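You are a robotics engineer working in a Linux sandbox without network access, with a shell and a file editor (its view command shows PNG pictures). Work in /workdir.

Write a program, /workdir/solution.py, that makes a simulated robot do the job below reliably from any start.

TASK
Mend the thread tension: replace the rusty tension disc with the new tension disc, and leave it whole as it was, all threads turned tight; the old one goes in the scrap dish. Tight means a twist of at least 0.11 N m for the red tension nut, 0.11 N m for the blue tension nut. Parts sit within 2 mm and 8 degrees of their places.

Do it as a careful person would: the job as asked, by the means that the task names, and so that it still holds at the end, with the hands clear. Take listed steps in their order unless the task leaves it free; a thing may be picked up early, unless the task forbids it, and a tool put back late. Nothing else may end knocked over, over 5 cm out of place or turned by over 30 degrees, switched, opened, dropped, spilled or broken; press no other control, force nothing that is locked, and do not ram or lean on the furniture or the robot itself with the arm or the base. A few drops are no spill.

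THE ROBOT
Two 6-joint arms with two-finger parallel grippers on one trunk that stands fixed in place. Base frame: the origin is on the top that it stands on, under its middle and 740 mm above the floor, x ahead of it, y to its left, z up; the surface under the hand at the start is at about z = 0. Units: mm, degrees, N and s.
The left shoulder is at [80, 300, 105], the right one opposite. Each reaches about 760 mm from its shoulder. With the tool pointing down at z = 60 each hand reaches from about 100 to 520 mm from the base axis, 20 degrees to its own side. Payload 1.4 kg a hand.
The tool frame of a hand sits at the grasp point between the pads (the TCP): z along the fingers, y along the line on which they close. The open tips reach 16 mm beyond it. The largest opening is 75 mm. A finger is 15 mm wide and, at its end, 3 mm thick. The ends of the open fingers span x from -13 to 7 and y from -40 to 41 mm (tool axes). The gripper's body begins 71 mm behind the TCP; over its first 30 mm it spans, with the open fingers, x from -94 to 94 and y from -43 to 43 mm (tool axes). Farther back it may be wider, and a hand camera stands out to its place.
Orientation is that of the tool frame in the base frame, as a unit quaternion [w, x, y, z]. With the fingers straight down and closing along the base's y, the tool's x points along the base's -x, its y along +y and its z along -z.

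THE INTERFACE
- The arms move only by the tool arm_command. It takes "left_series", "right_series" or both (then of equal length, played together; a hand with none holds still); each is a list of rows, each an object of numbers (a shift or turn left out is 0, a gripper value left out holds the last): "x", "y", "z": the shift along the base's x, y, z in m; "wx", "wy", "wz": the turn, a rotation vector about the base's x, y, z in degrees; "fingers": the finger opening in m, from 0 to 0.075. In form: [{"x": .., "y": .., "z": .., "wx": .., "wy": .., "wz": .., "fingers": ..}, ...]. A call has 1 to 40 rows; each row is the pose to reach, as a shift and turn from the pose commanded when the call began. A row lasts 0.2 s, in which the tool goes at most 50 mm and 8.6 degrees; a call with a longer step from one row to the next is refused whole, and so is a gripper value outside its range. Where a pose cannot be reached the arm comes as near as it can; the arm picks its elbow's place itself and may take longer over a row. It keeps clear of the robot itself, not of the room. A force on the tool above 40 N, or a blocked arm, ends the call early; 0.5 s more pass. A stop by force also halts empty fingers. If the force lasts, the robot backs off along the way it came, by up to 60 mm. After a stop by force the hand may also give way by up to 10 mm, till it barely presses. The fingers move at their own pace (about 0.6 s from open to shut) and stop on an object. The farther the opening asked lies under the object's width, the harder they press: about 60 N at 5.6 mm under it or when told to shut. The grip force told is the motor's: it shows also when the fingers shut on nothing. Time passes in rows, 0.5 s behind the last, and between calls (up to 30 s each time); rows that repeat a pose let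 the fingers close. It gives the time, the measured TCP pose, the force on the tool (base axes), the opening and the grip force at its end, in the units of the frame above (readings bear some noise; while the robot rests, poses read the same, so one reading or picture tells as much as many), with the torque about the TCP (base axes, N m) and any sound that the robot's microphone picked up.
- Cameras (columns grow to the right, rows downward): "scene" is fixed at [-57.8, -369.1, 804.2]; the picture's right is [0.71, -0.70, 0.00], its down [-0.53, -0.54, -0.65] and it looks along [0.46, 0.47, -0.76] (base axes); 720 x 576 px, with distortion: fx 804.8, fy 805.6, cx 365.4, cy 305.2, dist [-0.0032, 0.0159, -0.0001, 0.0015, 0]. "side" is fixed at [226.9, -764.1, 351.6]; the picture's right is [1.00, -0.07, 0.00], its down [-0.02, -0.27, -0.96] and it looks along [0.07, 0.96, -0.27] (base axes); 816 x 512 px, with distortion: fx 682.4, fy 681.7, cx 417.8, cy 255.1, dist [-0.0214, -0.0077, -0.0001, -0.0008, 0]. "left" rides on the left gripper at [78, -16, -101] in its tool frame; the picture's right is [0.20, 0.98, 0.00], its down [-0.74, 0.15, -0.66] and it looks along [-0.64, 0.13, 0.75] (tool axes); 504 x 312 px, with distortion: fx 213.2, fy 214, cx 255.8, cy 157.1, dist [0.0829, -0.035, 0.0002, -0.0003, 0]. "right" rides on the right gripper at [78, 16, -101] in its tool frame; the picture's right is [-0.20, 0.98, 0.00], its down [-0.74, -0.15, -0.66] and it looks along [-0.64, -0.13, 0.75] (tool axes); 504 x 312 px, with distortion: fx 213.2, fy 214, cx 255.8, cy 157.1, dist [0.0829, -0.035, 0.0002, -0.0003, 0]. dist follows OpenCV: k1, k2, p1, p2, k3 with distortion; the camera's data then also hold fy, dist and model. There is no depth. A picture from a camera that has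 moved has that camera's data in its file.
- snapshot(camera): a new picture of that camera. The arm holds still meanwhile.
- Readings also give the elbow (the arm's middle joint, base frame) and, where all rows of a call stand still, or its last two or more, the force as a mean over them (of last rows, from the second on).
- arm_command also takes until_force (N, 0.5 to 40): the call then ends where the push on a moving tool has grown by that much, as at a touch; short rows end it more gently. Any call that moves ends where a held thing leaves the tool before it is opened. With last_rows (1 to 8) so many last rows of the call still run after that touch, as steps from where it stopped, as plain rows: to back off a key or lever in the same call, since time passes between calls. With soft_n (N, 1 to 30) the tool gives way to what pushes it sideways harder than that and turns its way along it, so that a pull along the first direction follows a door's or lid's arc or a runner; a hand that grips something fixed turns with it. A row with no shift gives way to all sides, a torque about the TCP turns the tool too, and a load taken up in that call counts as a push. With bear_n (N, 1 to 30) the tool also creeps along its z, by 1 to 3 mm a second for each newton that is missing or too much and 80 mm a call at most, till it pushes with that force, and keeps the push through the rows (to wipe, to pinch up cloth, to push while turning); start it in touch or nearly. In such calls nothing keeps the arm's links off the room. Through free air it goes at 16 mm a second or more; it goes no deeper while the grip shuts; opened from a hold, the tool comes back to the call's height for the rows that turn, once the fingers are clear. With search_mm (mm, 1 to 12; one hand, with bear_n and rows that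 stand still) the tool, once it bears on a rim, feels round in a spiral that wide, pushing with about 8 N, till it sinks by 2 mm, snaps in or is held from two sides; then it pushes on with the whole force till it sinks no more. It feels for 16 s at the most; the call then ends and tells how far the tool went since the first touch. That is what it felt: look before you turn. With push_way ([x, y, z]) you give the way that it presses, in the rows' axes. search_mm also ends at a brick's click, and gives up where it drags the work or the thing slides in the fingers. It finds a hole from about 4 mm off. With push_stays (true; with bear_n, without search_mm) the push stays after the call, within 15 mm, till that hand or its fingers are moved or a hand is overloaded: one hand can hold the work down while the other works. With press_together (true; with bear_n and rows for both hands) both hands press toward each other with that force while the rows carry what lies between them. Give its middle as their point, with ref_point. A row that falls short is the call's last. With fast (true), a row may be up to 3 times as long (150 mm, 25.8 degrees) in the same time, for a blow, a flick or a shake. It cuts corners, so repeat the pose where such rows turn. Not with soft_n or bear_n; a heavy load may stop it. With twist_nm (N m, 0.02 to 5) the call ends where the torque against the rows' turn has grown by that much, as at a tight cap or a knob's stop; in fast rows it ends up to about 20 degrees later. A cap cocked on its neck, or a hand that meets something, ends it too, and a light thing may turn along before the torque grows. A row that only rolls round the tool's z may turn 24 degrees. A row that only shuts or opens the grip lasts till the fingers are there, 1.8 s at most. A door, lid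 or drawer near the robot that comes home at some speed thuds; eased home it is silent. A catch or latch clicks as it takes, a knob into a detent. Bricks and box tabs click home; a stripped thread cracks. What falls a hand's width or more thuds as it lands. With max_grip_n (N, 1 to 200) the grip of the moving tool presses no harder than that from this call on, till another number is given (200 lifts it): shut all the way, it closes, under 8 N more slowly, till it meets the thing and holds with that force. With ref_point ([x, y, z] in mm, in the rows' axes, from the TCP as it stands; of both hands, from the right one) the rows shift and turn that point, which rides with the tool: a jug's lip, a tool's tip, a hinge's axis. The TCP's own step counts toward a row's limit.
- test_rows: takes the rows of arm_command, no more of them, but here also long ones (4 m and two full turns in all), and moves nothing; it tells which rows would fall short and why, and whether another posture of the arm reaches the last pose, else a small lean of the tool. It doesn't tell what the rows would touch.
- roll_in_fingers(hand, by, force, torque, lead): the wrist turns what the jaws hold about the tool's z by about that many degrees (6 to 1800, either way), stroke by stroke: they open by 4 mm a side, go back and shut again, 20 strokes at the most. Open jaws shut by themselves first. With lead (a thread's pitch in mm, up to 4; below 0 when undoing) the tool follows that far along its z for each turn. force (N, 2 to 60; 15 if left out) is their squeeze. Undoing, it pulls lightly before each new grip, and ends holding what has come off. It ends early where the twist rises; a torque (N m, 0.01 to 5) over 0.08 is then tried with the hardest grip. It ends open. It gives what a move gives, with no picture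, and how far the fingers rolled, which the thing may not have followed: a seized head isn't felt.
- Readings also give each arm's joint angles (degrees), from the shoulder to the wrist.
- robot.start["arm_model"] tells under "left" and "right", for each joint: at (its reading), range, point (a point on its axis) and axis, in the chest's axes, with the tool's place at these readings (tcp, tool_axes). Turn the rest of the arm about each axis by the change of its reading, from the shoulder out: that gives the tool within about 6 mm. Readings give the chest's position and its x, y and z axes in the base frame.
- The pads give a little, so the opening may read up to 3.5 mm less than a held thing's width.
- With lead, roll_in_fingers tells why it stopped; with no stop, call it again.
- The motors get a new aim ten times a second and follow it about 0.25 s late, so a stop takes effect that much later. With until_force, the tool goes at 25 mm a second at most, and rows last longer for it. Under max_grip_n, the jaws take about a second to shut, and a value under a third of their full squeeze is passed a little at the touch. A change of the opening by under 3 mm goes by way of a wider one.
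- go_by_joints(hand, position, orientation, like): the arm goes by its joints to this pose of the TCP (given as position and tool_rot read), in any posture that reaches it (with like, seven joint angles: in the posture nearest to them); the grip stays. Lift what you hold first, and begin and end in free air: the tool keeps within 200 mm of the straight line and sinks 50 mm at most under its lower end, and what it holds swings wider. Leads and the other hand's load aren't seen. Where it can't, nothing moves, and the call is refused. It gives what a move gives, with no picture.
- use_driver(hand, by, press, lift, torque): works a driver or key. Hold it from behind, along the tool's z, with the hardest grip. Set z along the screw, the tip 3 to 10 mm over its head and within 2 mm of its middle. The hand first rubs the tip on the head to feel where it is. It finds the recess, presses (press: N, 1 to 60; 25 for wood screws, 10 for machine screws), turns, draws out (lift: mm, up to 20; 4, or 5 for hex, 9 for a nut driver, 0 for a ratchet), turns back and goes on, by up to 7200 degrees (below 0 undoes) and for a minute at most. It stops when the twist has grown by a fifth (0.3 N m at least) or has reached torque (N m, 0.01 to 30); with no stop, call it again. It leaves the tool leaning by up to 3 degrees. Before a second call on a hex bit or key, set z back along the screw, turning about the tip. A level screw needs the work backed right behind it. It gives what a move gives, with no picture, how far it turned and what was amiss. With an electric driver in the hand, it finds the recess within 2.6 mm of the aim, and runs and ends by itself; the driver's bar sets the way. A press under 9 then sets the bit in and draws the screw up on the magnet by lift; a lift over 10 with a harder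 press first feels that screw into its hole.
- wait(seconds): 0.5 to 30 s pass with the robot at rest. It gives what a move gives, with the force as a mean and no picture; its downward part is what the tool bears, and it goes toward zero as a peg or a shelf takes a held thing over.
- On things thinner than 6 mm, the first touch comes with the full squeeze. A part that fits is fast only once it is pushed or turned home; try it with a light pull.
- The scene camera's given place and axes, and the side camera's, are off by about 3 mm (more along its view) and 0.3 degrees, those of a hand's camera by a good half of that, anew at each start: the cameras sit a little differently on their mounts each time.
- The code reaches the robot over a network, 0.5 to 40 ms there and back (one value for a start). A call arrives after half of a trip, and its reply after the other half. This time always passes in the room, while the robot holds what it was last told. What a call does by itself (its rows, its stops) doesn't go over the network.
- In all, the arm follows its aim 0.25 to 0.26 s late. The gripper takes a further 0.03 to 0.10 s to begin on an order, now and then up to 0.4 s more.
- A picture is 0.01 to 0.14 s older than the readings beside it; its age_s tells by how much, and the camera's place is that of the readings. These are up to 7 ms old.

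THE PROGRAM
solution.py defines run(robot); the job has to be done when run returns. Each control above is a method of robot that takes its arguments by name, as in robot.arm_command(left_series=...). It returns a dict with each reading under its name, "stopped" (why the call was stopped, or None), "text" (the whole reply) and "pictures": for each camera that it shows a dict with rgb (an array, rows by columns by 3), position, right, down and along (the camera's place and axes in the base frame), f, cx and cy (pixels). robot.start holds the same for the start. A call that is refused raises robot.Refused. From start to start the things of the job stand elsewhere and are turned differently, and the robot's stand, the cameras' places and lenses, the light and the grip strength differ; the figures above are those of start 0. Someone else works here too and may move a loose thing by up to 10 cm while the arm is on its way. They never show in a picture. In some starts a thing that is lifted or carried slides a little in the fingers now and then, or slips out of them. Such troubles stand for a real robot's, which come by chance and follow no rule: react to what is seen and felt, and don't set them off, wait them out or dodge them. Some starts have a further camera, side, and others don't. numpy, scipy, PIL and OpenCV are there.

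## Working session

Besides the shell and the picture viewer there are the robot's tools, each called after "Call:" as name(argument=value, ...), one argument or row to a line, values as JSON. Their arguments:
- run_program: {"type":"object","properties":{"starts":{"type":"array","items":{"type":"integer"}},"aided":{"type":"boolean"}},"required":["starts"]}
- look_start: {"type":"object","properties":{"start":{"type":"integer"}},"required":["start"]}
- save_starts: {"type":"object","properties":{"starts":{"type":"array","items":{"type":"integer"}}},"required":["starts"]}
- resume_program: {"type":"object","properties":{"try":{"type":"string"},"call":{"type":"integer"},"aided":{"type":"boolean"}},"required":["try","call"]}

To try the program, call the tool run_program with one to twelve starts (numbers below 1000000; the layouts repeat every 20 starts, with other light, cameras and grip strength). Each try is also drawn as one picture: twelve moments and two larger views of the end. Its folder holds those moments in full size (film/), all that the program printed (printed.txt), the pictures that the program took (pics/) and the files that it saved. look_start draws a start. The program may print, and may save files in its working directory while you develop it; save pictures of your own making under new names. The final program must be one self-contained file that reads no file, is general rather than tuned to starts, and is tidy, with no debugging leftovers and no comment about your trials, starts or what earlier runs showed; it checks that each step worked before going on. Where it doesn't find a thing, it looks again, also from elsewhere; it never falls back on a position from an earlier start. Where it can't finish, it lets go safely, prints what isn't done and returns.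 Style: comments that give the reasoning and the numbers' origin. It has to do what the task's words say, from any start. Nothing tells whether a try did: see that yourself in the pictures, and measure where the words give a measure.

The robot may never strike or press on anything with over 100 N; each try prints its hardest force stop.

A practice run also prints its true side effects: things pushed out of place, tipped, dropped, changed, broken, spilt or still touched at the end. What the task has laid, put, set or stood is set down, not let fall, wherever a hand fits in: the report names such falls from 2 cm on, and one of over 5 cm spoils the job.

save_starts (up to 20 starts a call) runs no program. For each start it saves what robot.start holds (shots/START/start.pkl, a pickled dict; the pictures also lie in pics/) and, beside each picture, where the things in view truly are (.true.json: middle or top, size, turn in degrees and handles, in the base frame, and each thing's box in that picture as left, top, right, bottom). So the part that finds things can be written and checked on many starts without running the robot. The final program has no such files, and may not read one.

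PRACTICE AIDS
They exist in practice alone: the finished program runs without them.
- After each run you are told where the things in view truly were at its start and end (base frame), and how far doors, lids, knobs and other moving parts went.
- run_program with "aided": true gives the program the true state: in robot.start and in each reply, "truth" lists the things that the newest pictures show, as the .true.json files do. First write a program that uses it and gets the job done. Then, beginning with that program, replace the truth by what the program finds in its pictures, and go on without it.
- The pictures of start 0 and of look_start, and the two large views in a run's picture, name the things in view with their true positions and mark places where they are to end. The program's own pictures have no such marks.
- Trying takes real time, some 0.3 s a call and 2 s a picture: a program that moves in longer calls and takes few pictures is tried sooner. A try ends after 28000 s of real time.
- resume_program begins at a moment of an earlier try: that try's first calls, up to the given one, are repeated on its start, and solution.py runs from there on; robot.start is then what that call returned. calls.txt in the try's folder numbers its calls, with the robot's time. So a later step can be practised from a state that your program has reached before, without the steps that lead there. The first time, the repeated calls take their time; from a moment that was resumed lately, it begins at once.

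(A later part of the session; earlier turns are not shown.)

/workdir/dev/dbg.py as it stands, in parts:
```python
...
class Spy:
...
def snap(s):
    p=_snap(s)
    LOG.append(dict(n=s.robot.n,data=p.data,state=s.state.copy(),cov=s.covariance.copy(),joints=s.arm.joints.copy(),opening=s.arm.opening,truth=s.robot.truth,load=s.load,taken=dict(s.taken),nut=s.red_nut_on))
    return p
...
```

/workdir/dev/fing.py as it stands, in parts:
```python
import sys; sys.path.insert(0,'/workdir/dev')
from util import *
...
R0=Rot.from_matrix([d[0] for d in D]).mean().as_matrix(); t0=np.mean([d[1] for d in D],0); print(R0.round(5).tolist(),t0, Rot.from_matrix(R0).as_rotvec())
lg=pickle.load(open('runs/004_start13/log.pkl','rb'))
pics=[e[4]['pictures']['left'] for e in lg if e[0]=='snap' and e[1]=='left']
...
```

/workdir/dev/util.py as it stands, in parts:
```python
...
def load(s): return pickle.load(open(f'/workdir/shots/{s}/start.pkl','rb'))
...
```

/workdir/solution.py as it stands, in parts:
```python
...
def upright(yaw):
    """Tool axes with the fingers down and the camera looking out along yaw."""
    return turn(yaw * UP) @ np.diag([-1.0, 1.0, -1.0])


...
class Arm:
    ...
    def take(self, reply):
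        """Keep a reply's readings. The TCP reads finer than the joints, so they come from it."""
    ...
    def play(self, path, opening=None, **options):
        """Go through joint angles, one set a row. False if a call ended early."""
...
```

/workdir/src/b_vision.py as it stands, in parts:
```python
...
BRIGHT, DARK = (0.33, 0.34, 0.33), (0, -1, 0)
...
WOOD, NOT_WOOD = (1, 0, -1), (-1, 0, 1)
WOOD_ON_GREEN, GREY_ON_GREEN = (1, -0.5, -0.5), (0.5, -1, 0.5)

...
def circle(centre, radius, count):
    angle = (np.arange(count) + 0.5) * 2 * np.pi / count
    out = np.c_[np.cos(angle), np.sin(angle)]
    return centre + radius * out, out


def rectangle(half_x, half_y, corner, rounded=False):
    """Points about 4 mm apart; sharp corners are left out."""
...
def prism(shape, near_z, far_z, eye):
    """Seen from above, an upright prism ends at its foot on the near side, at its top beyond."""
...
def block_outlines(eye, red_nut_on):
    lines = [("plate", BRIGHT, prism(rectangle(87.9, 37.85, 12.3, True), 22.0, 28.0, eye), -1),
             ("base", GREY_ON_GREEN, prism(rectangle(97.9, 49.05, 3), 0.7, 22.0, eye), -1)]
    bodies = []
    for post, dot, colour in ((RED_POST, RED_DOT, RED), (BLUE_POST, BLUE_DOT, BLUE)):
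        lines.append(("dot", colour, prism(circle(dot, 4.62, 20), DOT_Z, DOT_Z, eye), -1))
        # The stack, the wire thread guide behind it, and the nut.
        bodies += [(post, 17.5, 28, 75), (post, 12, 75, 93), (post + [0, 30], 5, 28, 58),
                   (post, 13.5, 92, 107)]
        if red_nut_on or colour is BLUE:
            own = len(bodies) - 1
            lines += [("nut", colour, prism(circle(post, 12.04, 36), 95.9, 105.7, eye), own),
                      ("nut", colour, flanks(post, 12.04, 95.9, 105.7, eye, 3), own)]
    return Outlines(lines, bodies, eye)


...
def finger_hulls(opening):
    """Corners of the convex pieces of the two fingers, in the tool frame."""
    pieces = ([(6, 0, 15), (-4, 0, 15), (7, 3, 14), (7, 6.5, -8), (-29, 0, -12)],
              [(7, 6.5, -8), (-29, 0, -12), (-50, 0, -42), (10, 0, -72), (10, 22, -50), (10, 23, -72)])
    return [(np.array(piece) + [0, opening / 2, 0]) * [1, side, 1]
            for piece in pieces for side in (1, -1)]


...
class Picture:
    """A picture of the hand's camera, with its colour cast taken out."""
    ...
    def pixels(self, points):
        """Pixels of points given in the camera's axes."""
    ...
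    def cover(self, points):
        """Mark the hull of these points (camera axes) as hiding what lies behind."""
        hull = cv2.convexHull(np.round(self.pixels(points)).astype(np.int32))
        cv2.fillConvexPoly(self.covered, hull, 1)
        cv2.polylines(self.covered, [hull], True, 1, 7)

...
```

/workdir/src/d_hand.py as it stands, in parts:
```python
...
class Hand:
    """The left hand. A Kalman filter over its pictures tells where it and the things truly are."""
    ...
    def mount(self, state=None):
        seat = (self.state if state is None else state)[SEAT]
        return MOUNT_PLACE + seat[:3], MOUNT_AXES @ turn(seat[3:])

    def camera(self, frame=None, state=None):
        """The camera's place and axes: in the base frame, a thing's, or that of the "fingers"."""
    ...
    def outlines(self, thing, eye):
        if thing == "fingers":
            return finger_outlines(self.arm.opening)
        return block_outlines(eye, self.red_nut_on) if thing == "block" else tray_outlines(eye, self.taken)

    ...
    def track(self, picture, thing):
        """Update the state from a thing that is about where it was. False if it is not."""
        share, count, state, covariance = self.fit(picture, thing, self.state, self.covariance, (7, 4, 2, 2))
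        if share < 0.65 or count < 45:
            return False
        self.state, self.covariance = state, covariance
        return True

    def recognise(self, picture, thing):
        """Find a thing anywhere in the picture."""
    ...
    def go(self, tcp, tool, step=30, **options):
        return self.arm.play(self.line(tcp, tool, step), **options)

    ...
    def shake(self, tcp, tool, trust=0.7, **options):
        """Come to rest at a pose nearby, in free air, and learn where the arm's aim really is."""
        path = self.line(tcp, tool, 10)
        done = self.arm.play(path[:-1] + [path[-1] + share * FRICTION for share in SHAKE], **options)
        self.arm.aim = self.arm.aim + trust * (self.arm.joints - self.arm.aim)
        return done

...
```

```bash
cd /workdir && cat src/c_arm.py src/d_hand.py
```

```text
# ---------------------------------------------------------------- the arm, as its motors read it

# Half the width of each joint's friction band in degrees, from stepping it to and fro.
FRICTION = np.array([0.3, 0.7, 0.45, 0.45, 0.35, 0.4])
# A dying shake, in friction bands, leaves every joint in the middle of its band.
SHAKE = (0, 2.4, -2.1, 1.8, -1.5, 1.2, -0.9, 0.6, -0.3, 0)


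class Arm:
    """Kinematics and rows of one arm."""

    def __init__(self, robot, side):
        self.robot, self.side = robot, side
        model = robot.start["arm_model"][side]
        self.real = [i for i, (low, high) in enumerate(model["range"]) if high > low]
        chest, axes = np.array(robot.start["chest position"]), np.array(robot.start["chest axes"])
        self.home = np.array(model["at"])[self.real]
        self.limits = np.array(model["range"])[self.real]
        self.points = np.array(model["point"])[self.real] @ axes + chest
        self.axes = np.array(model["axis"])[self.real] @ axes
        self.axes /= np.linalg.norm(self.axes, axis=1)[:, None]
        self.home_pose = (np.array(model["tcp"]) @ axes + chest,
                          Rotation.from_matrix(axes.T @ np.array(model["tool_axes"]).T).as_matrix())
        self.take(robot.start)
        self.aim = self.joints.copy()          # where the arm would rest without friction

    def forward(self, joints):
        """TCP, tool axes, and the Jacobian (mm and degrees per degree)."""
        rotation, shift, points, axes = np.eye(3), np.zeros(3), [], []
        for point, axis, angle in zip(self.points, self.axes, joints - self.home):
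            points.append(rotation @ point + shift)
            axes.append(rotation @ axis)
            step = turn(axis * angle)
            shift = shift + rotation @ (point - step @ point)
            rotation = rotation @ step
        tcp, axes = rotation @ self.home_pose[0] + shift, np.array(axes)
        jacobian = np.vstack([np.radians(np.cross(axes, tcp - np.array(points))).T, axes.T])
        return tcp, rotation @ self.home_pose[1], jacobian

    def inverse(self, tcp, tool, near):
        """Joint angles for a pose, or None if it is too far away."""
        joints = np.array(near, float)
        for _ in range(50):
            place, axes, jacobian = self.forward(joints)
            error = np.r_[tcp - place, turn_of(tool @ axes.T)]
            if np.abs(error).max() < 0.005:
                return joints
            step = np.linalg.solve(jacobian.T @ jacobian + 1e-4 * np.eye(6), jacobian.T @ error)
            joints += step * min(1, 15 / np.abs(step).max())
        return None

    def take(self, reply):
        """Keep a reply's readings. The TCP reads finer than the joints, so they come from it."""
        self.reply = reply
        w, x, y, z = reply[self.side + "_tool_rot"]
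        coarse = np.array(reply[self.side + "_joint angles"])[self.real]
        place, axes, jacobian = self.forward(coarse)
        error = np.r_[reply[self.side + "_position"] - place,
                      turn_of(Rotation.from_quat([x, y, z, w]).as_matrix() @ axes.T)]
        self.joints = coarse + np.linalg.solve(jacobian.T @ jacobian + 1e-3 * np.eye(6), jacobian.T @ error)
        self.opening = reply[self.side + "_opening"]
        self.grip = reply[self.side + "_finger_force"]
        self.force = np.array(reply[self.side + "_wrist_force"])

    def play(self, path, opening=None, **options):
        """Go through joint angles, one set a row. False if a call ended early."""
        for first in range(0, len(path), 40):
            origin, origin_axes, _ = self.forward(self.aim)
            rows = []
            for joints in path[first:first + 40]:
                tcp, axes, _ = self.forward(joints)
                values = np.r_[(tcp - origin) / 1000, turn_of(axes @ origin_axes.T)]
                rows.append(dict(zip(("x", "y", "z", "wx", "wy", "wz"), map(float, values))))
                if opening is not None:
                    rows[-1]["fingers"] = float(opening) / 1000
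            self.take(self.robot.arm_command(**{self.side + "_series": rows}, **options))
            if self.reply["stopped"] or any("out of reach" in key for key in self.reply):
                self.aim = self.joints.copy()
                return False
            self.aim = np.array(joints)
        return True

    def swing(self, joints, **options):
        """Turn all joints evenly to these angles, 3 degrees a row (under 35 mm at full stretch)."""
        count = int(np.abs(joints - self.aim).max() / 3) + 1
        return self.play(list(np.linspace(self.aim, joints, count + 1)[1:]), **options)


# ---------------------------------------------------------------- the hand, where it truly is

# The left camera on its mount, in the tool frame (task sheet, to more digits from the pictures' data).
MOUNT_PLACE = np.array([77.73, -16.25, -101.82])
MOUNT_AXES = turn([-34.340, -27.958, 74.724])

# The filter's state: what the joints' readings are off by, how three joints sag under the arm's
# weight, a shift and turn of the tool that these do not explain, the camera's seat on its mount,
# and x, y and yaw of the block and of the tray.
OFFSET, SAG, REST, SEAT = slice(0, 6), slice(6, 9), slice(9, 15), slice(15, 21)
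PLACE = {"block": slice(21, 24), "tray": slice(24, 27)}
REST_SPREAD = np.array([0.7] * 3 + [0.25] * 3)      # mm, degrees: left over when many views are fitted
SPREAD = np.r_[2, 1.5, 1.5, 3, 3, 2, [0.7] * 3, REST_SPREAD, [1.5] * 3, [0.15] * 3, [30, 30, 15] * 2]
EDGE_NOISE = 0.45            # pixels: three times an edge's scatter, as neighbours err alike


class Hand:
    """The left hand. A Kalman filter over its pictures tells where it and the things truly are."""

    def __init__(self, robot):
        self.robot, self.arm = robot, Arm(robot, "left")
        self.state = np.zeros(len(SPREAD))
        self.state[SAG] = -0.8, -0.3, -0.3
        self.covariance = np.diag(SPREAD ** 2)
        self.last_view = self.arm.joints
        self.known = set()           # things whose place the state holds
        self.red_nut_on = True
        self.taken = {}              # peg: height of what lies on it
        self.load = None             # corners of the held part, in the tool frame

    # -- poses

    def bend(self, joints, state):
        """True minus read joint angles. A joint's share in lifting the TCP stands for its load."""
        bend = state[OFFSET].copy()
        bend[1:4] += state[SAG] * self.arm.forward(joints)[2][2, 1:4] / 5
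        return bend

    def pose(self, state=None, joints=None):
        state = self.state if state is None else state
        joints = self.arm.joints if joints is None else joints
        tcp, tool, _ = self.arm.forward(joints + self.bend(joints, state))
        return tcp + state[REST][:3], turn(state[REST][3:]) @ tool

    def joints_for(self, tcp, tool, near=None):
        """Read joint angles for a true pose. Where the wrist would come within 3 degrees of its
        end, or the elbow would straighten, the tool leans outward about the fingertips instead."""
        near = self.arm.aim if near is None else near
        rest = self.state[REST]
        tips = tcp + TIP * tool[:, 2] - rest[:3]
        outward = np.cross(tips - self.arm.points[0], UP)
        for lean in np.r_[0:12:0.5, 12:70:2]:
            leaning = turn(lean * outward / length(outward)) @ turn(-rest[3:]) @ tool
            joints = self.arm.inverse(tips - TIP * leaning[:, 2], leaning, near)
            if joints is not None:
                joints = joints - self.bend(joints - self.bend(joints, self.state), self.state)
                margin = np.minimum(joints - self.arm.limits[:, 0], self.arm.limits[:, 1] - joints)
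                if margin.min() > 3 and margin[2] > 20:
                    return joints
        raise Trouble("a place is out of the arm's reach")

    def mount(self, state=None):
        seat = (self.state if state is None else state)[SEAT]
        return MOUNT_PLACE + seat[:3], MOUNT_AXES @ turn(seat[3:])

    def camera(self, frame=None, state=None):
        """The camera's place and axes: in the base frame, a thing's, or that of the "fingers"."""
        state = self.state if state is None else state
        eye, axes = self.mount(state)
        if frame == "fingers":
            return eye, axes
        tcp, tool = self.pose(state)
        eye, axes = tcp + tool @ eye, tool @ axes
        if frame is None:
            return eye, axes
        x, y, yaw = state[PLACE[frame]]
        back = turn(-yaw * UP)
        return back @ (eye - [x, y, 0]), back @ axes

    def point(self, thing, own, z):
        """A point of the block or the tray, in the base frame."""
        x, y, yaw = self.state[PLACE[thing]]
        return turn(yaw * UP) @ np.r_[own, z] + [x, y, 0]

    # -- looking

    def snap(self):
        picture = Picture(self.robot.snapshot(camera="left")["pictures"]["left"])
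        eye, axes = self.mount()
        for hull in finger_hulls(self.arm.opening) + ([] if self.load is None else [self.load]):
            picture.cover((hull - eye) @ axes)
        # The unexplained rest is new after some 25 degrees of travel, and a little so at every view.
        keep = 0.96 * np.exp(-length(self.arm.joints - self.last_view) / 25)
        self.last_view = self.arm.joints
        self.state[REST] *= keep
        self.covariance[REST] *= keep
        self.covariance[:, REST] *= keep
        self.covariance[REST, REST] += np.diag((1 - keep ** 2) * REST_SPREAD ** 2)
        return picture

    def outlines(self, thing, eye):
        if thing == "fingers":
            return finger_outlines(self.arm.opening)
        return block_outlines(eye, self.red_nut_on) if thing == "block" else tray_outlines(eye, self.taken)

    def fit(self, picture, thing, prior, covariance, reaches):
        """Pull a thing's outlines onto the picture's edges.

        Gives the share of its visible points that then lie on an edge, how many
        those are, and the new state and covariance.
        """
        state, size = prior.copy(), len(prior)
        certainty = np.linalg.inv(covariance)
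        for reach in reaches:
            eye, axes = self.camera(thing, state)
            moved = [self.camera(thing, state + step) for step in 0.01 * np.eye(size)]
            camera_by_state = np.array([np.r_[(e - eye) @ axes, np.radians(turn_of(axes.T @ a))]
                                        for e, a in moved]).T / 0.01
            outlines = self.outlines(thing, eye)
            seen, edges, normals, steps = picture.edges(outlines, (eye, axes), reach, thing != "fingers")
            found = steps > 0
            if found.sum() < 30:
                return 0.0, 0, prior, covariance
            points, normals = (outlines.points[found] - eye) @ axes, normals[found]
            pixels = picture.pixels(points)
            gaps = ((edges[found] - pixels) * normals).sum(1)
            slope = np.stack([((picture.pixels(points + step) - pixels) * normals).sum(1) / 0.01
                              for step in 0.01 * np.eye(3)], 1)
            # Blur fattens or thins each kind of outline by some 0.2 pixels: one more unknown each.
            kinds = outlines.kinds[found][:, None] == np.unique(outlines.kinds[found])
            design = np.c_[np.c_[-slope, np.cross(slope, points)] @ camera_by_state, kinds]
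            pull = np.r_[certainty @ (prior - state), np.zeros(kinds.shape[1])]
            left = gaps
            for scale in reach / np.array([2, 4, 6, 8]) + 0.1:       # stray edges count ever less
                weights = np.minimum(steps[found] / 20, 1) ** 2 / (1 + (left / scale) ** 2) / EDGE_NOISE ** 2
                normal = design.T @ (design * weights[:, None])
                normal[:size, :size] += certainty
                normal[size:, size:] += np.eye(kinds.shape[1]) / 0.2 ** 2
                change = np.linalg.solve(normal, design.T @ (weights * gaps) + pull)
                left = gaps - design @ change
            state = state + change[:size]
        on_edge = int((np.abs(left) < 0.8).sum())
        return on_edge / seen.sum(), on_edge, state, np.linalg.inv(normal)[:size, :size]

    def track(self, picture, thing):
        """Update the state from a thing that is about where it was. False if it is not."""
        share, count, state, covariance = self.fit(picture, thing, self.state, self.covariance, (7, 4, 2, 2))
        if share < 0.65 or count < 45:
            return False
        self.state, self.covariance = state, covariance
        return True

    def recognise(self, picture, thing):
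        """Find a thing anywhere in the picture."""
        place = PLACE[thing]
        covariance = self.covariance.copy()
        covariance[place], covariance[:, place] = 0, 0
        covariance[place, place] = np.diag(SPREAD[place] ** 2)
        for guess in (guess_block if thing == "block" else guess_tray)(picture, self.camera()):
            prior = self.state.copy()
            prior[place] = guess
            share, count, state, after = self.fit(picture, thing, prior, covariance, (12, 10, 8, 6, 4, 3, 2, 2))
            if share > 0.72 and count > 140:
                self.state, self.covariance = state, after
                self.known.add(thing)
                return True
        return False

    # -- moving

    def line(self, tcp, tool, step):
        """Joint angles along the straight way to a pose, at most step mm and 7 degrees a row."""
        origin, origin_tool = self.pose(joints=self.arm.aim)
        swing = turn_of(tool @ origin_tool.T)
        count = int(max(length(tcp - origin) / step, length(swing) / 7)) + 1
        path = [self.arm.aim]
        for share in np.arange(1, count + 1) / count:
            path.append(self.joints_for(origin + share * (tcp - origin), turn(share * swing) @ origin_tool, path[-1]))
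        return path[1:]

    def go(self, tcp, tool, step=30, **options):
        return self.arm.play(self.line(tcp, tool, step), **options)

    def ease(self, tcp, tool, step=2.0, **options):
        """A slow straight move. A tremor as wide as the friction keeps all joints moving, so that
        the tool stays on the line and a held part does not stick on its post."""
        path = [joints + 1.2 * (-1) ** i * FRICTION for i, joints in enumerate(self.line(tcp, tool, step))]
        end, sign = self.joints_for(tcp, tool), (-1) ** len(path)
        return self.arm.play(path + [end + sign * share * FRICTION for share in SHAKE[5:]], **options)

    def shake(self, tcp, tool, trust=0.7, **options):
        """Come to rest at a pose nearby, in free air, and learn where the arm's aim really is."""
        path = self.line(tcp, tool, 10)
        done = self.arm.play(path[:-1] + [path[-1] + share * FRICTION for share in SHAKE], **options)
        self.arm.aim = self.arm.aim + trust * (self.arm.joints - self.arm.aim)
        return done

    def set_fingers(self, opening, **options):
        self.arm.play([self.arm.aim], opening=opening, **options)
```

```bash
cd /workdir && cat dev/dbg.py dev/e4.py dev/util.py; ls runs runs/005*
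```

```text
# ---- development only
import pickle, time as _time
LOG=[]
np.set_printoptions(linewidth=200,suppress=True,precision=2)
class Spy:
    def __init__(s,r): s.r=r; s.start=r.start; s.Refused=r.Refused; s.n=0; s.truth=r.start.get('truth')
    def __getattr__(s,k):
        f=getattr(s.r,k)
        def g(**kw):
            out=f(**kw); s.n+=1
            if 'pictures' in out and out['pictures']: s.truth=out.get('truth')
            if k not in('arm_command','snapshot') or out['stopped'] or any('reach' in x for x in out):
                print('   >>',s.n,k,{a:b for a,b in kw.items() if 'series' not in a},'|',' ; '.join(l for l in out['text'].split('\n') if not l.startswith(('right_','chest','left_elbow','left_joint','left_tool','left_pos','left joints'))))
            else:
                ex=[l for l in out['text'].split('\n') if not l.startswith(('right_','chest','left_','left joints','clock','taken'))]
                if ex: print('   >>',s.n,ex)
            return out
        return g
_fit=Hand.fit
def fit(s,picture,thing,prior,cov,reaches):
    r=_fit(s,picture,thing,prior,cov,reaches)
    d=s.pose(r[2])[0]-s.pose(prior)[0]
    if thing!='fingers': d=d-np.r_[(r[2]-prior)[PLACE[thing]][:2],0]
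    if VERB or r[0]<.7: print(f'     fit#{s.robot.n} {thing} share {r[0]:.2f} n {r[1]} shift',d)
    return r
Hand.fit=fit
VERB=True
_snap=Hand.snap
def snap(s):
    p=_snap(s)
    LOG.append(dict(n=s.robot.n,data=p.data,state=s.state.copy(),cov=s.covariance.copy(),joints=s.arm.joints.copy(),opening=s.arm.opening,truth=s.robot.truth,load=s.load,taken=dict(s.taken),nut=s.red_nut_on))
    return p
Hand.snap=snap
def save(): pickle.dump(LOG,open('log.pkl','wb'))
def tr(h,*names):
    for t in h.robot.truth or []:
        if any(n in t['name'] for n in names): print('     true',t['name'],t['centre'],t['foot_top_z'],'tilt',t['tilt'],'yaw',t['yaw'])
def where(h,thing,own,lab=''):
    p,R=h.pose(); tip=p+TIP*R[:,2]
    d=R.T@(tip-h.point(thing,own,tip[2]))
    print(f'  #{h.robot.n} {lab} tip off (tool xy)',d[:2],'z %.2f'%tip[2],'tilt',turn_of(R@upright(heading(-R[:,0])).T)[:2],'open',h.arm.opening,h.arm.grip,'F',h.arm.force,'lag',p-h.pose(joints=h.arm.aim)[0])
    return tip
def dump(h,name='hand.pkl'): pickle.dump((h.state,h.covariance,h.known,h.taken,h.red_nut_on),open(name,'wb'))
def survey(h):
    h.track(h.snap(),'fingers'); 
    for r,az,yaw in((220,-40,-40),(220,0,0),(220,-70,-70),(300,-50,-20),(140,0,0),(140,-40,-40),(300,0,0)):
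        h.go(np.array([60+r*np.cos(np.radians(az)),300+r*np.sin(np.radians(az)),165]),upright(yaw))
        pic=h.snap()
        for thing in('block','tray'):
            if thing in h.known: h.track(pic,thing)
            else: h.recognise(pic,thing)
        if len(h.known)==2: break
    print(h.state)
def run(robot):
    robot=Spy(robot); h=Hand(robot)
    h.go(np.array([330,300,160.]),upright(0))
    survey(h); tr(h,'block','tension disc')
    h.set_fingers(40); h.track(h.snap(),'fingers'); print(h.state[SEAT])
    h.set_fingers(0)
    yaw=h.state[PLACE['block']][2]+70
    def probe(thing,own,z,yaw):
        R=upright(yaw); P=lambda z:h.point(thing,own,z+TIP)
        h.go(P(120),R); h.go(P(z+12),R)
        for i in range(2): h.shake(P(z+4),R); h.track(h.snap(),thing); where(h,thing,own)
        for d in(1.5,0,-2,-4,-7):
            h.ease(P(z+d),R); h.track(h.snap(),thing); where(h,thing,own,f'probe {z} {d}')
        h.go(P(z+12),R);h.go(P(120),R)
    probe('block',RED_POST,107,yaw)
    probe('block',np.array([0,-10.]),28,yaw)
    h.taken={3:4}
    yaw=h.state[PLACE['tray']][2]+90
    probe('tray',PEGS[6],31,yaw)
    probe('tray',np.array([0,0.]),6,yaw)
    probe('tray',np.array([0,95.]),0,yaw)
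    print(h.state)
    save()
import json,pickle,numpy as np,cv2,glob
from PIL import Image
from scipy.spatial.transform import Rotation as Rot
def Rz(d): return Rot.from_euler('z',d,degrees=True).as_matrix()
def proj(c,P):
    d=np.asarray(P,float)-c['position']; z=d@c['along']; x=d@c['right']/z; y=d@c['down']/z
    k=c['dist']; r=x*x+y*y; s=1+k[0]*r+k[1]*r*r
    xd=x*s+2*k[2]*x*y+k[3]*(r+2*x*x); yd=y*s+k[2]*(r+2*y*y)+2*k[3]*x*y
    return np.stack([c['cx']+c['f']*xd, c['cy']+c['fy']*yd],-1)
def load(s): return pickle.load(open(f'/workdir/shots/{s}/start.pkl','rb'))
def truth(s): 
    o={}
    for t in json.load(open(f'/workdir/shots/{s}/pics/000_scene.true.json'))['things']:
        if t['name']=='tension disc' and t['centre'][2]>30: continue
        o[t['name']]=t
    return o
def ortho(c,org,yaw,z,xr,yr,res):
    X,Y=np.meshgrid(np.arange(xr[0],xr[1],res),np.arange(yr[1],yr[0],-res))
    P=np.stack([X,Y,0*X+z],-1)@Rz(yaw).T+[org[0],org[1],0]
    uv=proj(c,P).astype(np.float32)
    return cv2.remap(c['rgb'],uv[...,0],uv[...,1],cv2.INTER_CUBIC)
runs:
002_start0
003_start13
004_start13
005_start13

runs/005_start13:
calls.txt
film
film.png
log.pkl
pics
printed.txt
solution.py
```

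View /workdir/runs/005_start13/film.png

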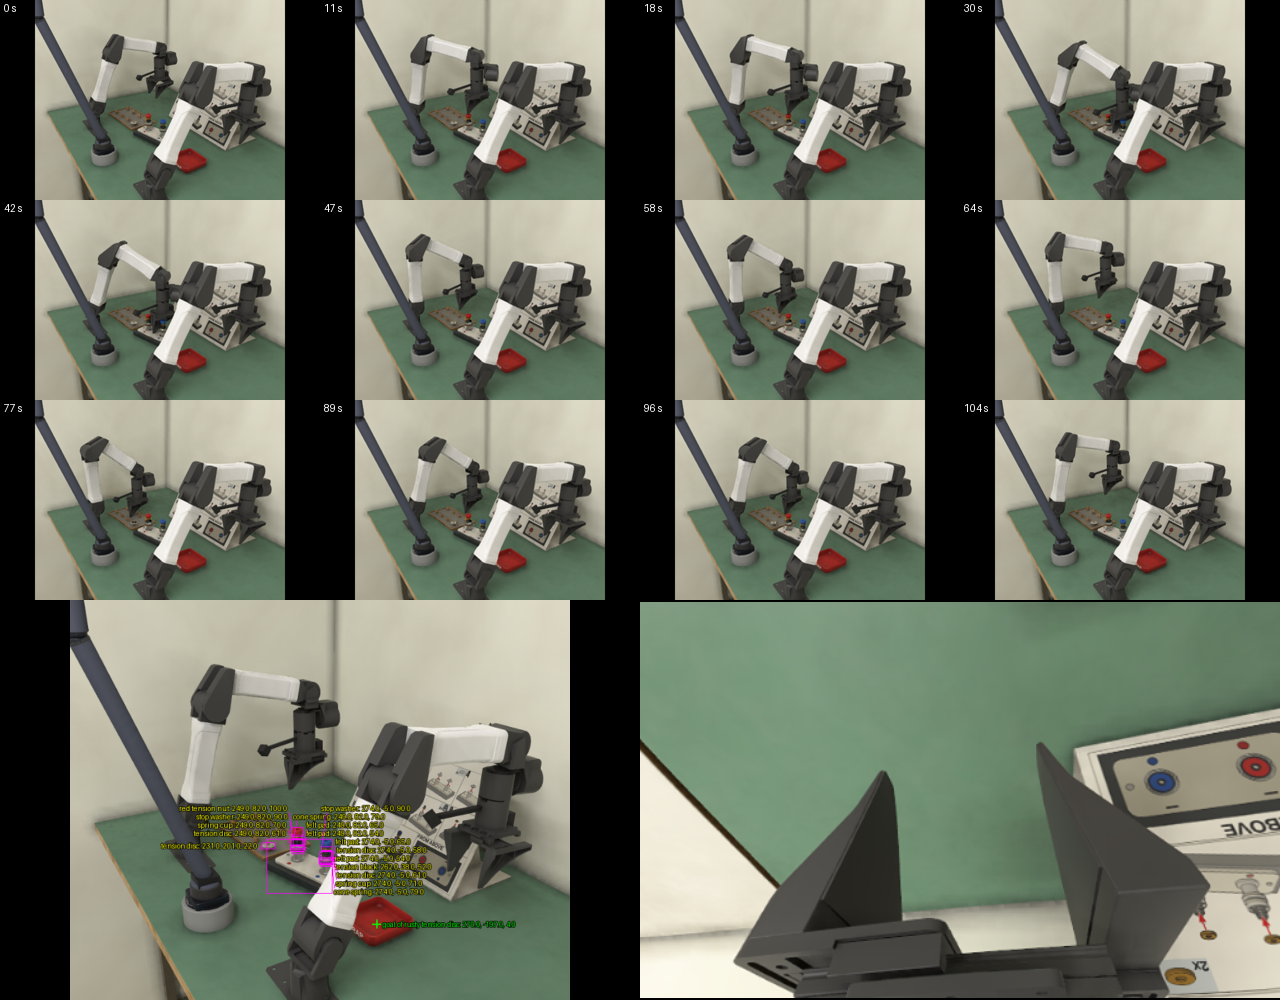

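```bash
cd /workdir && cat runs/005_start13/printed.txt | head -120; ls runs/005_start13/pics | head -80
```

```text
     fit#2 fingers share 0.93 n 69 shift [0. 0. 0.]
     fit#4 block share 0.73 n 183 shift [-11.54   3.46   2.11]
     fit#4 tray share 0.84 n 217 shift [-0.35  0.97 -0.34]
[  0.35  -0.58  -0.27  -3.02   2.72  -0.15  -0.71  -0.26  -0.32  -0.01   0.    -0.03  -0.    -0.03  -0.    -0.95   0.48  -1.42  -0.05   0.03  -0.08 273.96  45.86 -74.53 270.41 301.36 -84.87]
     true tension block [262.0, 38.0, 52.0] [0.0, 104.0] tilt 0 yaw -74.0
     true tension disc [231.0, 201.0, 22.0] [20.0, 24.0] tilt 180 yaw -85.0
     true tension disc [249.0, 82.0, 61.0] [59.0, 63.0] tilt 0 yaw -74.0
     true tension disc [274.0, -5.0, 58.0] [56.0, 60.0] tilt 180 yaw -74.0
     true tension disc [274.0, -5.0, 61.0] [60.0, 63.0] tilt 0 yaw -74.0
     fit#6 fingers share 0.84 n 62 shift [-0.06 -0.05 -0.03]
[-0.92  0.39 -1.44 -0.06  0.05 -0.07]
     fit#11 block share 0.73 n 221 shift [ 1.8   1.2  -0.54]
  #11  tip off (tool xy) [-0.55  1.28] z 109.72 tilt [ 0.53 -0.01] open 0.0 43.0 F [ 1.9 -1.   0. ] lag [-0.11  0.03 -0.23]
     fit#13 block share 0.72 n 219 shift [-0.08  0.04  0.07]
  #13  tip off (tool xy) [ 0.11 -0.12] z 111.53 tilt [-0.04 -0.13] open 0.0 43.2 F [ 0.7 -0.6  0.7] lag [-0.03 -0.04  0.14]
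     fit#15 block share 0.73 n 223 shift [-0.42 -0.19  0.09]
  #15 probe 107 1.5 tip off (tool xy) [-0.17 -0.82] z 110.04 tilt [-0.27 -0.17] open 0.0 42.7 F [ 1.4 -0.5  1.1] lag [ 0.32 -0.61  1.45]
     fit#17 block share 0.72 n 219 shift [0.31 0.27 0.06]
  #17 probe 107 0 tip off (tool xy) [-0.58 -1.32] z 108.10 tilt [-0.42 -0.2 ] open 0.0 43.2 F [ 3.2 -2.   1.3] lag [ 0.24 -1.49  1.03]
     fit#19 block share 0.73 n 222 shift [-0.94 -0.43 -0.03]
  #19 probe 107 -2 tip off (tool xy) [ 0.11 -0.75] z 106.04 tilt [-0.3   0.01] open 0.0 43.2 F [ 1.4 -1.7  1.9] lag [ 0.4  -0.34  1.08]
     fit#21 block share 0.74 n 226 shift [-0.16 -0.06  0.19]
  #21 probe 107 -4 tip off (tool xy) [-0.14 -0.91] z 106.03 tilt [-0.43 -0.02] open 0.0 42.6 F [ 0.4 -1.   1.6] lag [ 0.13 -0.78  2.84]
     fit#23 block share 0.70 n 214 shift [-0.16  0.11  0.04]
  #23 probe 107 -7 tip off (tool xy) [-0.06 -0.95] z 105.92 tilt [-0.66 -0.26] open 0.0 42.9 F [ 2.5 -2.2  5.4] lag [-0.04 -0.94  5.89]
     fit#29 block share 0.68 n 163 shift [-0.69  0.84 -0.41]
  #29  tip off (tool xy) [1.1  1.38] z 31.10 tilt [-0.07  0.22] open 0.0 42.4 F [ 1.  -1.1 -0.7] lag [-0.15  0.17 -0.12]
     fit#31 block share 0.69 n 166 shift [ 0.18  0.08 -0.11]
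  #31  tip off (tool xy) [0.39 0.43] z 30.99 tilt [-0.01  0.11] open 0.0 42.8 F [-0.9 -0.4 -0.6] lag [-0.16  0.13 -0.27]
     fit#33 block share 0.68 n 164 shift [-0.27 -0.31  0.27]
  #33 probe 28 1.5 tip off (tool xy) [-1.22 -0.38] z 30.61 tilt [-0.14 -0.26] open 0.0 43.0 F [-1.4  2.1 -0.8] lag [ 1.38 -0.14  0.85]
     fit#35 block share 0.68 n 162 shift [-0.17 -0.13 -0.01]
  #35 probe 28 0 tip off (tool xy) [-0.97 -0.36] z 29.70 tilt [-0.14 -0.26] open 0.0 42.8 F [ 0.5 -1.  -0.4] lag [ 1.01 -0.26  1.71]
     fit#37 block share 0.70 n 165 shift [ 0.07  0.24 -0.13]
  #37 probe 28 -2 tip off (tool xy) [-0.13  0.35] z 29.02 tilt [-0.04 -0.06] open 0.0 42.8 F [-0.2 -0.9  0.7] lag [0.05 0.11 3.15]
     fit#39 block share 0.70 n 167 shift [ 0.04  0.13 -0.06]
  #39 probe 28 -4 tip off (tool xy) [-0.18  0.35] z 28.97 tilt [-0.09 -0.04] open 0.0 43.3 F [-1.   0.3  1.8] lag [0.13 0.26 5.03]
     fit#41 block share 0.66 n 157 shift [-0.28 -0.15  0.14]
  #41 probe 28 -7 tip off (tool xy) [-0.21  0.3 ] z 28.91 tilt [-0.15 -0.03] open 0.0 43.1 F [ 1.4 -0.1  4.9] lag [0.48 0.47 7.76]
     fit#47 tray share 0.91 n 294 shift [3.23 0.8  1.  ]
  #47  tip off (tool xy) [-2.98 -1.12] z 36.43 tilt [-0.3  -0.21] open 0.0 42.7 F [-2.   0.2 -1. ] lag [-0.13 -0.24  0.15]
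     fit#49 tray share 0.87 n 288 shift [ 0.09  0.16 -0.09]
  #49  tip off (tool xy) [-0.98 -0.23] z 35.29 tilt [ 0.08 -0.24] open 0.0 43.1 F [-0.5 -0.4 -0.4] lag [ 0.25 -0.09  0.12]
     fit#51 tray share 0.91 n 294 shift [-0.18 -0.21  0.41]
  #51 probe 31 1.5 tip off (tool xy) [-1.78 -0.16] z 33.88 tilt [-0.04 -0.3 ] open 0.0 42.9 F [1.1 0.5 0.5] lag [1.87 0.31 0.99]
     fit#53 tray share 0.87 n 276 shift [ 0.32  0.53 -0.05]
  #53 probe 31 0 tip off (tool xy) [-2.5  -0.31] z 32.20 tilt [-0.05 -0.46] open 0.0 42.9 F [0.  0.5 0.8] lag [ 2.09 -0.47  1.29]
     fit#55 tray share 0.88 n 284 shift [-0.03  0.16  0.16]
  #55 probe 31 -2 tip off (tool xy) [-1.37 -0.05] z 31.52 tilt [-0.04 -0.32] open 0.0 43.0 F [-0.7  0.1  1.2] lag [1.54 0.39 2.38]
     fit#57 tray share 0.87 n 278 shift [-0.07  0.27  0.07]
  #57 probe 31 -4 tip off (tool xy) [-1.43 -0.12] z 31.44 tilt [-0.13 -0.33] open 0.0 43.6 F [ 0.7 -0.4  3.5] lag [ 1.44 -0.08  4.41]
     fit#59 tray share 0.87 n 279 shift [-0.1  -0.03  0.15]
  #59 probe 31 -7 tip off (tool xy) [-1.41 -0.08] z 31.44 tilt [-0.22 -0.32] open 0.0 42.8 F [1.4 0.1 5.3] lag [1.39 0.2  7.32]
     fit#65 tray share 0.85 n 328 shift [ 0.31  0.01 -0.61]
  #65  tip off (tool xy) [ 0.33 -0.66] z 9.12 tilt [-0.22  0.26] open 0.0 43.1 F [-3.3 -0.1 -0.8] lag [-0.17 -0.15  0.05]
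     fit#67 tray share 0.85 n 331 shift [ 0.01 -0.19 -0.17]
  #67  tip off (tool xy) [-0.29  0.26] z 10.35 tilt [0.03 0.01] open 0.0 42.8 F [-1.9  0.2 -0.5] lag [0.07 0.15 0.16]
     fit#69 tray share 0.85 n 324 shift [-0.14  0.26  0.43]
  #69 probe 6 1.5 tip off (tool xy) [-1.82  0.12] z 8.54 tilt [ 0.03 -0.27] open 0.0 43.3 F [-0.6 -0.8 -0.5] lag [1.83 0.08 0.59]
     fit#71 tray share 0.82 n 311 shift [-0.07 -0.25 -0.29]
  #71 probe 6 0 tip off (tool xy) [-2.17  0.03] z 7.08 tilt [ 0.   -0.44] open 0.0 43.2 F [0.  0.5 0.9] lag [2.1  0.54 1.38]
     fit#73 tray share 0.84 n 320 shift [-0.14 -0.32  0.29]
  #73 probe 6 -2 tip off (tool xy) [-0.92  0.22] z 5.47 tilt [-0.1 -0. ] open 0.0 42.9 F [-1.7 -1.2  0.3] lag [1.02 0.7  1.17]
     fit#75 tray share 0.83 n 313 shift [-0.14  0.28  0.05]
  #75 probe 6 -4 tip off (tool xy) [-0.92  0.2 ] z 5.43 tilt [-0.08 -0.07] open 0.0 42.8 F [ 1.9 -0.2  2.9] lag [0.99 0.05 3.39]
     fit#77 tray share 0.83 n 313 shift [0.03 0.54 0.03]
  #77 probe 6 -7 tip off (tool xy) [-0.91  0.2 ] z 5.46 tilt [-0.08 -0.12] open 0.0 43.0 F [0.5 0.  6.3] lag [ 0.8  -0.2   6.43]
     fit#83 tray share 0.87 n 174 shift [ 0.21 -0.77  1.41]
  #83  tip off (tool xy) [-0.18 -1.03] z 4.97 tilt [-0.05 -0.12] open 0.0 43.2 F [ 1.7 -1.6 -0.8] lag [-0.03  0.11 -0.08]
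     fit#85 tray share 0.91 n 178 shift [0.34 0.   0.11]
  #85  tip off (tool xy) [-1.71  0.11] z 4.14 tilt [ 0.03 -0.24] open 0.0 43.4 F [ 2.4 -0.3 -0.7] lag [0.38 0.1  0.02]
     fit#87 tray share 0.94 n 177 shift [0.38 0.38 0.18]
  #87 probe 0 1.5 tip off (tool xy) [-0.71 -0.  ] z 1.96 tilt [ 0.08 -0.16] open 0.0 43.4 F [0.2 0.2 0.2] lag [ 0.26 -0.28  0.34]
     fit#89 tray share 0.93 n 179 shift [-0.21  0.78  0.04]
  #89 probe 0 0 tip off (tool xy) [ 1.21 -0.05] z -0.41 tilt [-0.03  0.04] open 0.0 43.3 F [-1.6 -0.4 -1.3] lag [-1.01 -0.69 -0.38]
     fit#91 tray share 0.91 n 179 shift [-0.36  0.07  0.1 ]
  #91 probe 0 -2 tip off (tool xy) [ 1.68 -0.02] z -0.50 tilt [-0.08  0.15] open 0.0 42.9 F [-0.8  0.1  1. ] lag [-1.36  0.28  1.45]
     fit#93 tray share 0.88 n 174 shift [-0.1   0.39  0.14]
  #93 probe 0 -4 tip off (tool xy) [ 1.61 -0.02] z -0.47 tilt [0.04 0.05] open 0.0 43.2 F [1.  0.2 2.4] lag [-1.53 -0.48  3.44]
     fit#95 tray share 0.90 n 178 shift [-0.1   0.18  0.11]
  #95 probe 0 -7 tip off (tool xy) [ 1.6 -0. ] z -0.52 tilt [0.03 0.05] open 0.0 42.9 F [ 1.1 -0.2  3.9] lag [-1.51 -0.28  6.42]
[ -2.45  -0.6   -0.62  -3.02   2.75  -0.1   -0.81  -0.56  -0.34  -0.03   0.4    1.22  -0.09  -0.1    0.03  -0.86   0.37  -1.4   -0.1    0.05  -0.07 286.61  54.86 -71.65 270.24 310.21 -82.  ]
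000_left.json
000_left.png
000_right.json
000_right.png
000_scene.json
000_scene.png
000_side.json
000_side.png
002_left.json
002_left.png
004_left.json
004_left.png
007_left.json
007_left.png
013_left.json
013_left.png
015_left.json
015_left.png
017_left.json
017_left.png
020_left.json
020_left.png
022_left.json
022_left.png
024_left.json
024_left.png
027_left.json
027_left.png
034_left.json
034_left.png
036_left.json
036_left.png
038_left.json
038_left.png
041_left.json
041_left.png
043_left.json
043_left.png
045_left.json
045_left.png
048_left.json
048_left.png
055_left.json
055_left.png
058_left.json
058_left.png
060_left.json
060_left.png
062_left.json
062_left.png
065_left.json
065_left.png
067_left.json
067_left.png
069_left.json
069_left.png
076_left.json
076_left.png
079_left.json
079_left.png
081_left.json
081_left.png
083_left.json
083_left.png
086_left.json
086_left.png
088_left.json
088_left.png
090_left.json
090_left.png
098_left.json
098_left.png
100_left.json
100_left.png
102_left.json
102_left.png
105_left.json
105_left.png
107_left.json
107_left.png
```

```bash
cd /workdir && cat > dev/share.py <<'EOF'
import sys,pickle,numpy as np,cv2
sys.path.insert(0,'/workdir/dev')
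src=''.join(open(f).read() for f in sorted(__import__('glob').glob('/workdir/src/[a-d]_*.py')))
exec(src)
from util import load
class R: pass
def mk(start):
    r=R(); r.start=load(start%20); return Hand(r)
def restore(h,e):
    h.state=e['state'].copy(); h.covariance=e['cov'].copy(); h.arm.joints=e['joints']; h.arm.opening=e['opening']; h.load=e['load']; h.taken=e['taken']; h.red_nut_on=e['nut']
    p=Picture(e['data']); eye,axes=h.mount()
    for hull in finger_hulls(h.arm.opening)+([] if h.load is None else [h.load]): p.cover((hull-eye)@axes)
    return p
def draw(h,p,thing,name,sc=3):
    cam=h.camera(thing); o=h.outlines(thing,cam[0])
    seen,edges,normals,steps=p.edges(o,cam,2,thing!='fingers')
    px=p.pixels((o.points-cam[0])@cam[1]); gap=((edges-px)*normals).sum(1)
    im=cv2.resize(p.data['rgb'][...,::-1].copy(),None,fx=sc,fy=sc,interpolation=cv2.INTER_CUBIC)
    for q,s,st,g in zip(px,seen,steps,gap):
        if s: cv2.circle(im,tuple(int(v) for v in (q+.5)*sc),2,(0,255,0) if st>0 and abs(g)<.8 else (0,255,255) if st>0 else (0,0,255),-1)
    cv2.imwrite(name,im)
    for k in np.unique(o.kinds):
        m=seen&(o.kinds==k); print(k,m.sum(),(m&(steps>0)).sum(),(m&(steps>0)&(abs(gap)<.8)).sum(),'mean gap %.2f'%np.median(gap[m&(steps>0)]) if (m&(steps>0)).any() else '')
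if __name__=='__main__':
    L=pickle.load(open(sys.argv[1]+'/log.pkl','rb')); h=mk(int(sys.argv[1].split('start')[-1]))
    e=[e for e in L if e['n']==int(sys.argv[2])][0]
    p=restore(h,e); print(h.track(p,sys.argv[3])); draw(h,p,sys.argv[3],'/tmp/v.png')
EOF
python3 dev/share.py runs/005_start13 13 block
```

```text
True
base 109 41 29 mean gap -0.10
dot 40 38 38 mean gap -0.05
nut 42 37 37 mean gap 0.09
plate 113 112 112 mean gap -0.10
```

View /tmp/v.png

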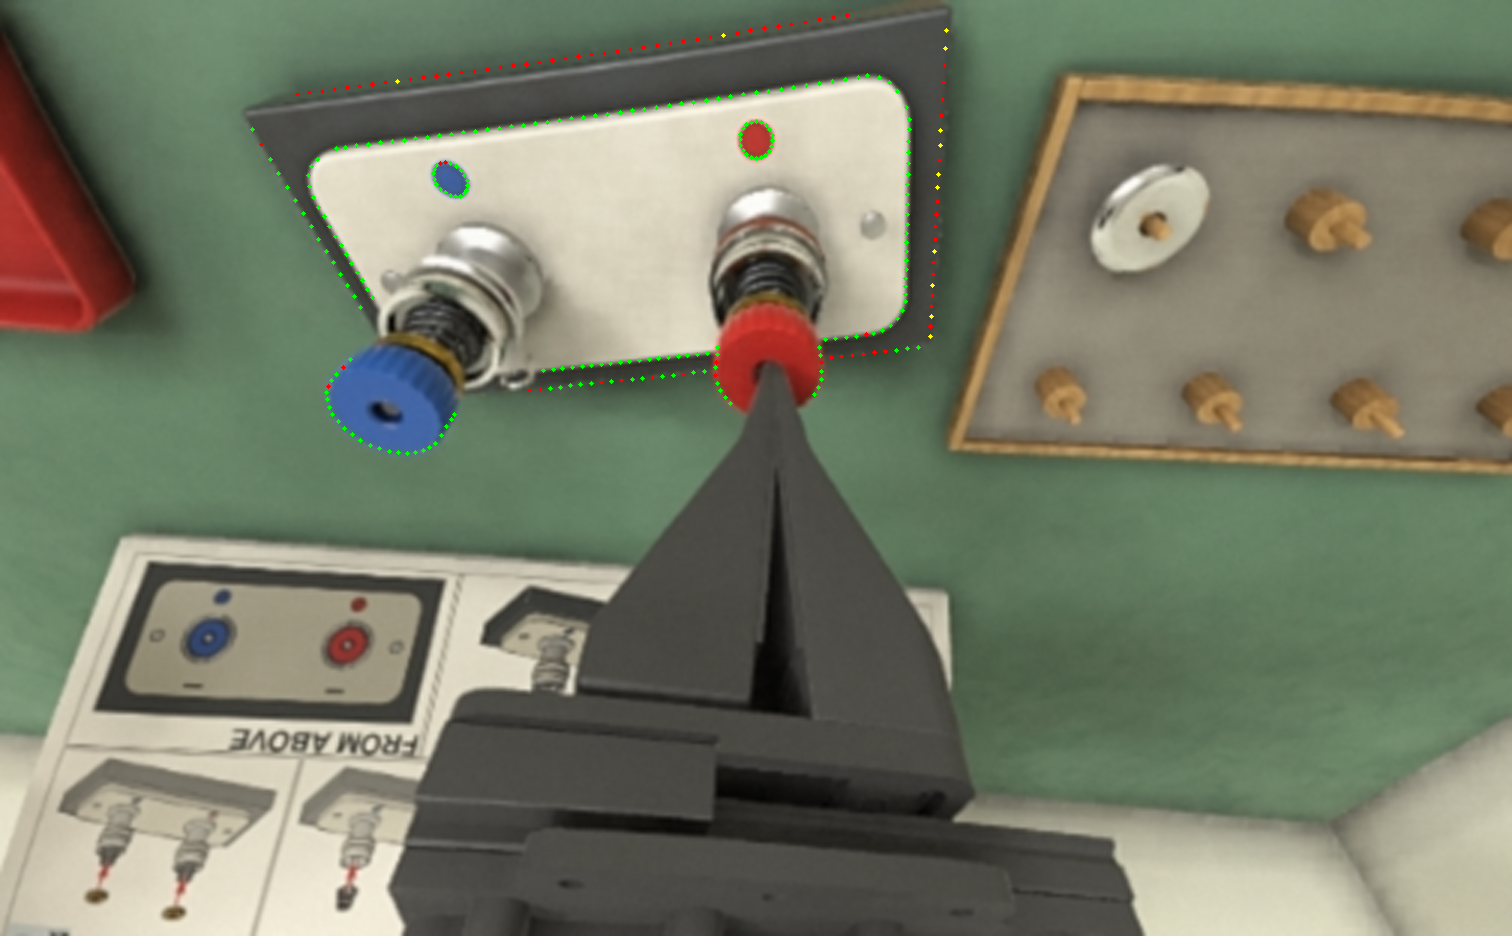

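```bash
cd /workdir && python3 - <<'EOF'
s=open('src/b_vision.py').read()
s=s.replace('''    lines = [("plate", BRIGHT, prism(rectangle(87.9, 37.85, 12.3, True), 22.0, 28.0, eye), -1),
             ("base", GREY_ON_GREEN, prism(rectangle(97.9, 49.05, 3), 0.7, 22.0, eye), -1)]
''','''    lines = [("plate", BRIGHT, prism(rectangle(87.9, 37.85, 12.3, True), 22.0, 28.0, eye), -1)]
''').replace("WOOD_ON_GREEN, GREY_ON_GREEN = (1, -0.5, -0.5), (0.5, -1, 0.5)","WOOD_ON_GREEN = (1, -0.5, -0.5)")
open('src/b_vision.py','w').write(s)
s=open('src/d_hand.py').read()
s=s.replace("if share > 0.72 and count > 140:","if share > 0.72 and count > 120:")
open('src/d_hand.py','w').write(s)
EOF
cat > dev/e5.py <<'EOF'
def survey(h):
    h.track(h.snap(),'fingers'); 
    for r,az,yaw in((220,-40,-40),(220,0,0),(220,-70,-70),(300,-50,-20),(140,0,0),(140,-40,-40),(300,0,0)):
        h.go(np.array([60+r*np.cos(np.radians(az)),300+r*np.sin(np.radians(az)),165]),upright(yaw))
        pic=h.snap()
        for thing in('block','tray'):
            if thing in h.known: h.track(pic,thing)
            else: h.recognise(pic,thing)
        if len(h.known)==2: break
    print(h.state)
def run(robot):
    robot=Spy(robot); h=Hand(robot); a=h.arm
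    np.set_printoptions(precision=3)
    h.go(np.array([330,300,160.]),upright(0))
    out=[]
    for P in ([260,120,120.],[230,300,60.]):
        P=np.array(P); R=upright(-10)
        h.go(P,R); h.shake(P,R); h.shake(P,R)
        q0=a.aim.copy()
        # staircase on all joints, slow and small
        seq=np.r_[np.arange(0,1.51,.15),np.arange(1.35,-1.51,-.15),np.arange(-1.35,1.51,.15)]
        for d in seq:
            a.play([q0+d*np.array([1,1,-1,1,1,1])])
            print('%.2f'%d,(a.joints-q0)*np.array([1,1,-1,1,1,1]))
        a.take(robot.wait(seconds=3)); print('wait',(a.joints-q0)*np.array([1,1,-1,1,1,1]))
        a.take(robot.wait(seconds=10)); print('wait',(a.joints-q0)*np.array([1,1,-1,1,1,1]))
EOF
cat src/[a-d]_*.py dev/dbg.py dev/e5.py > solution.py
```

```text
(no output)
```

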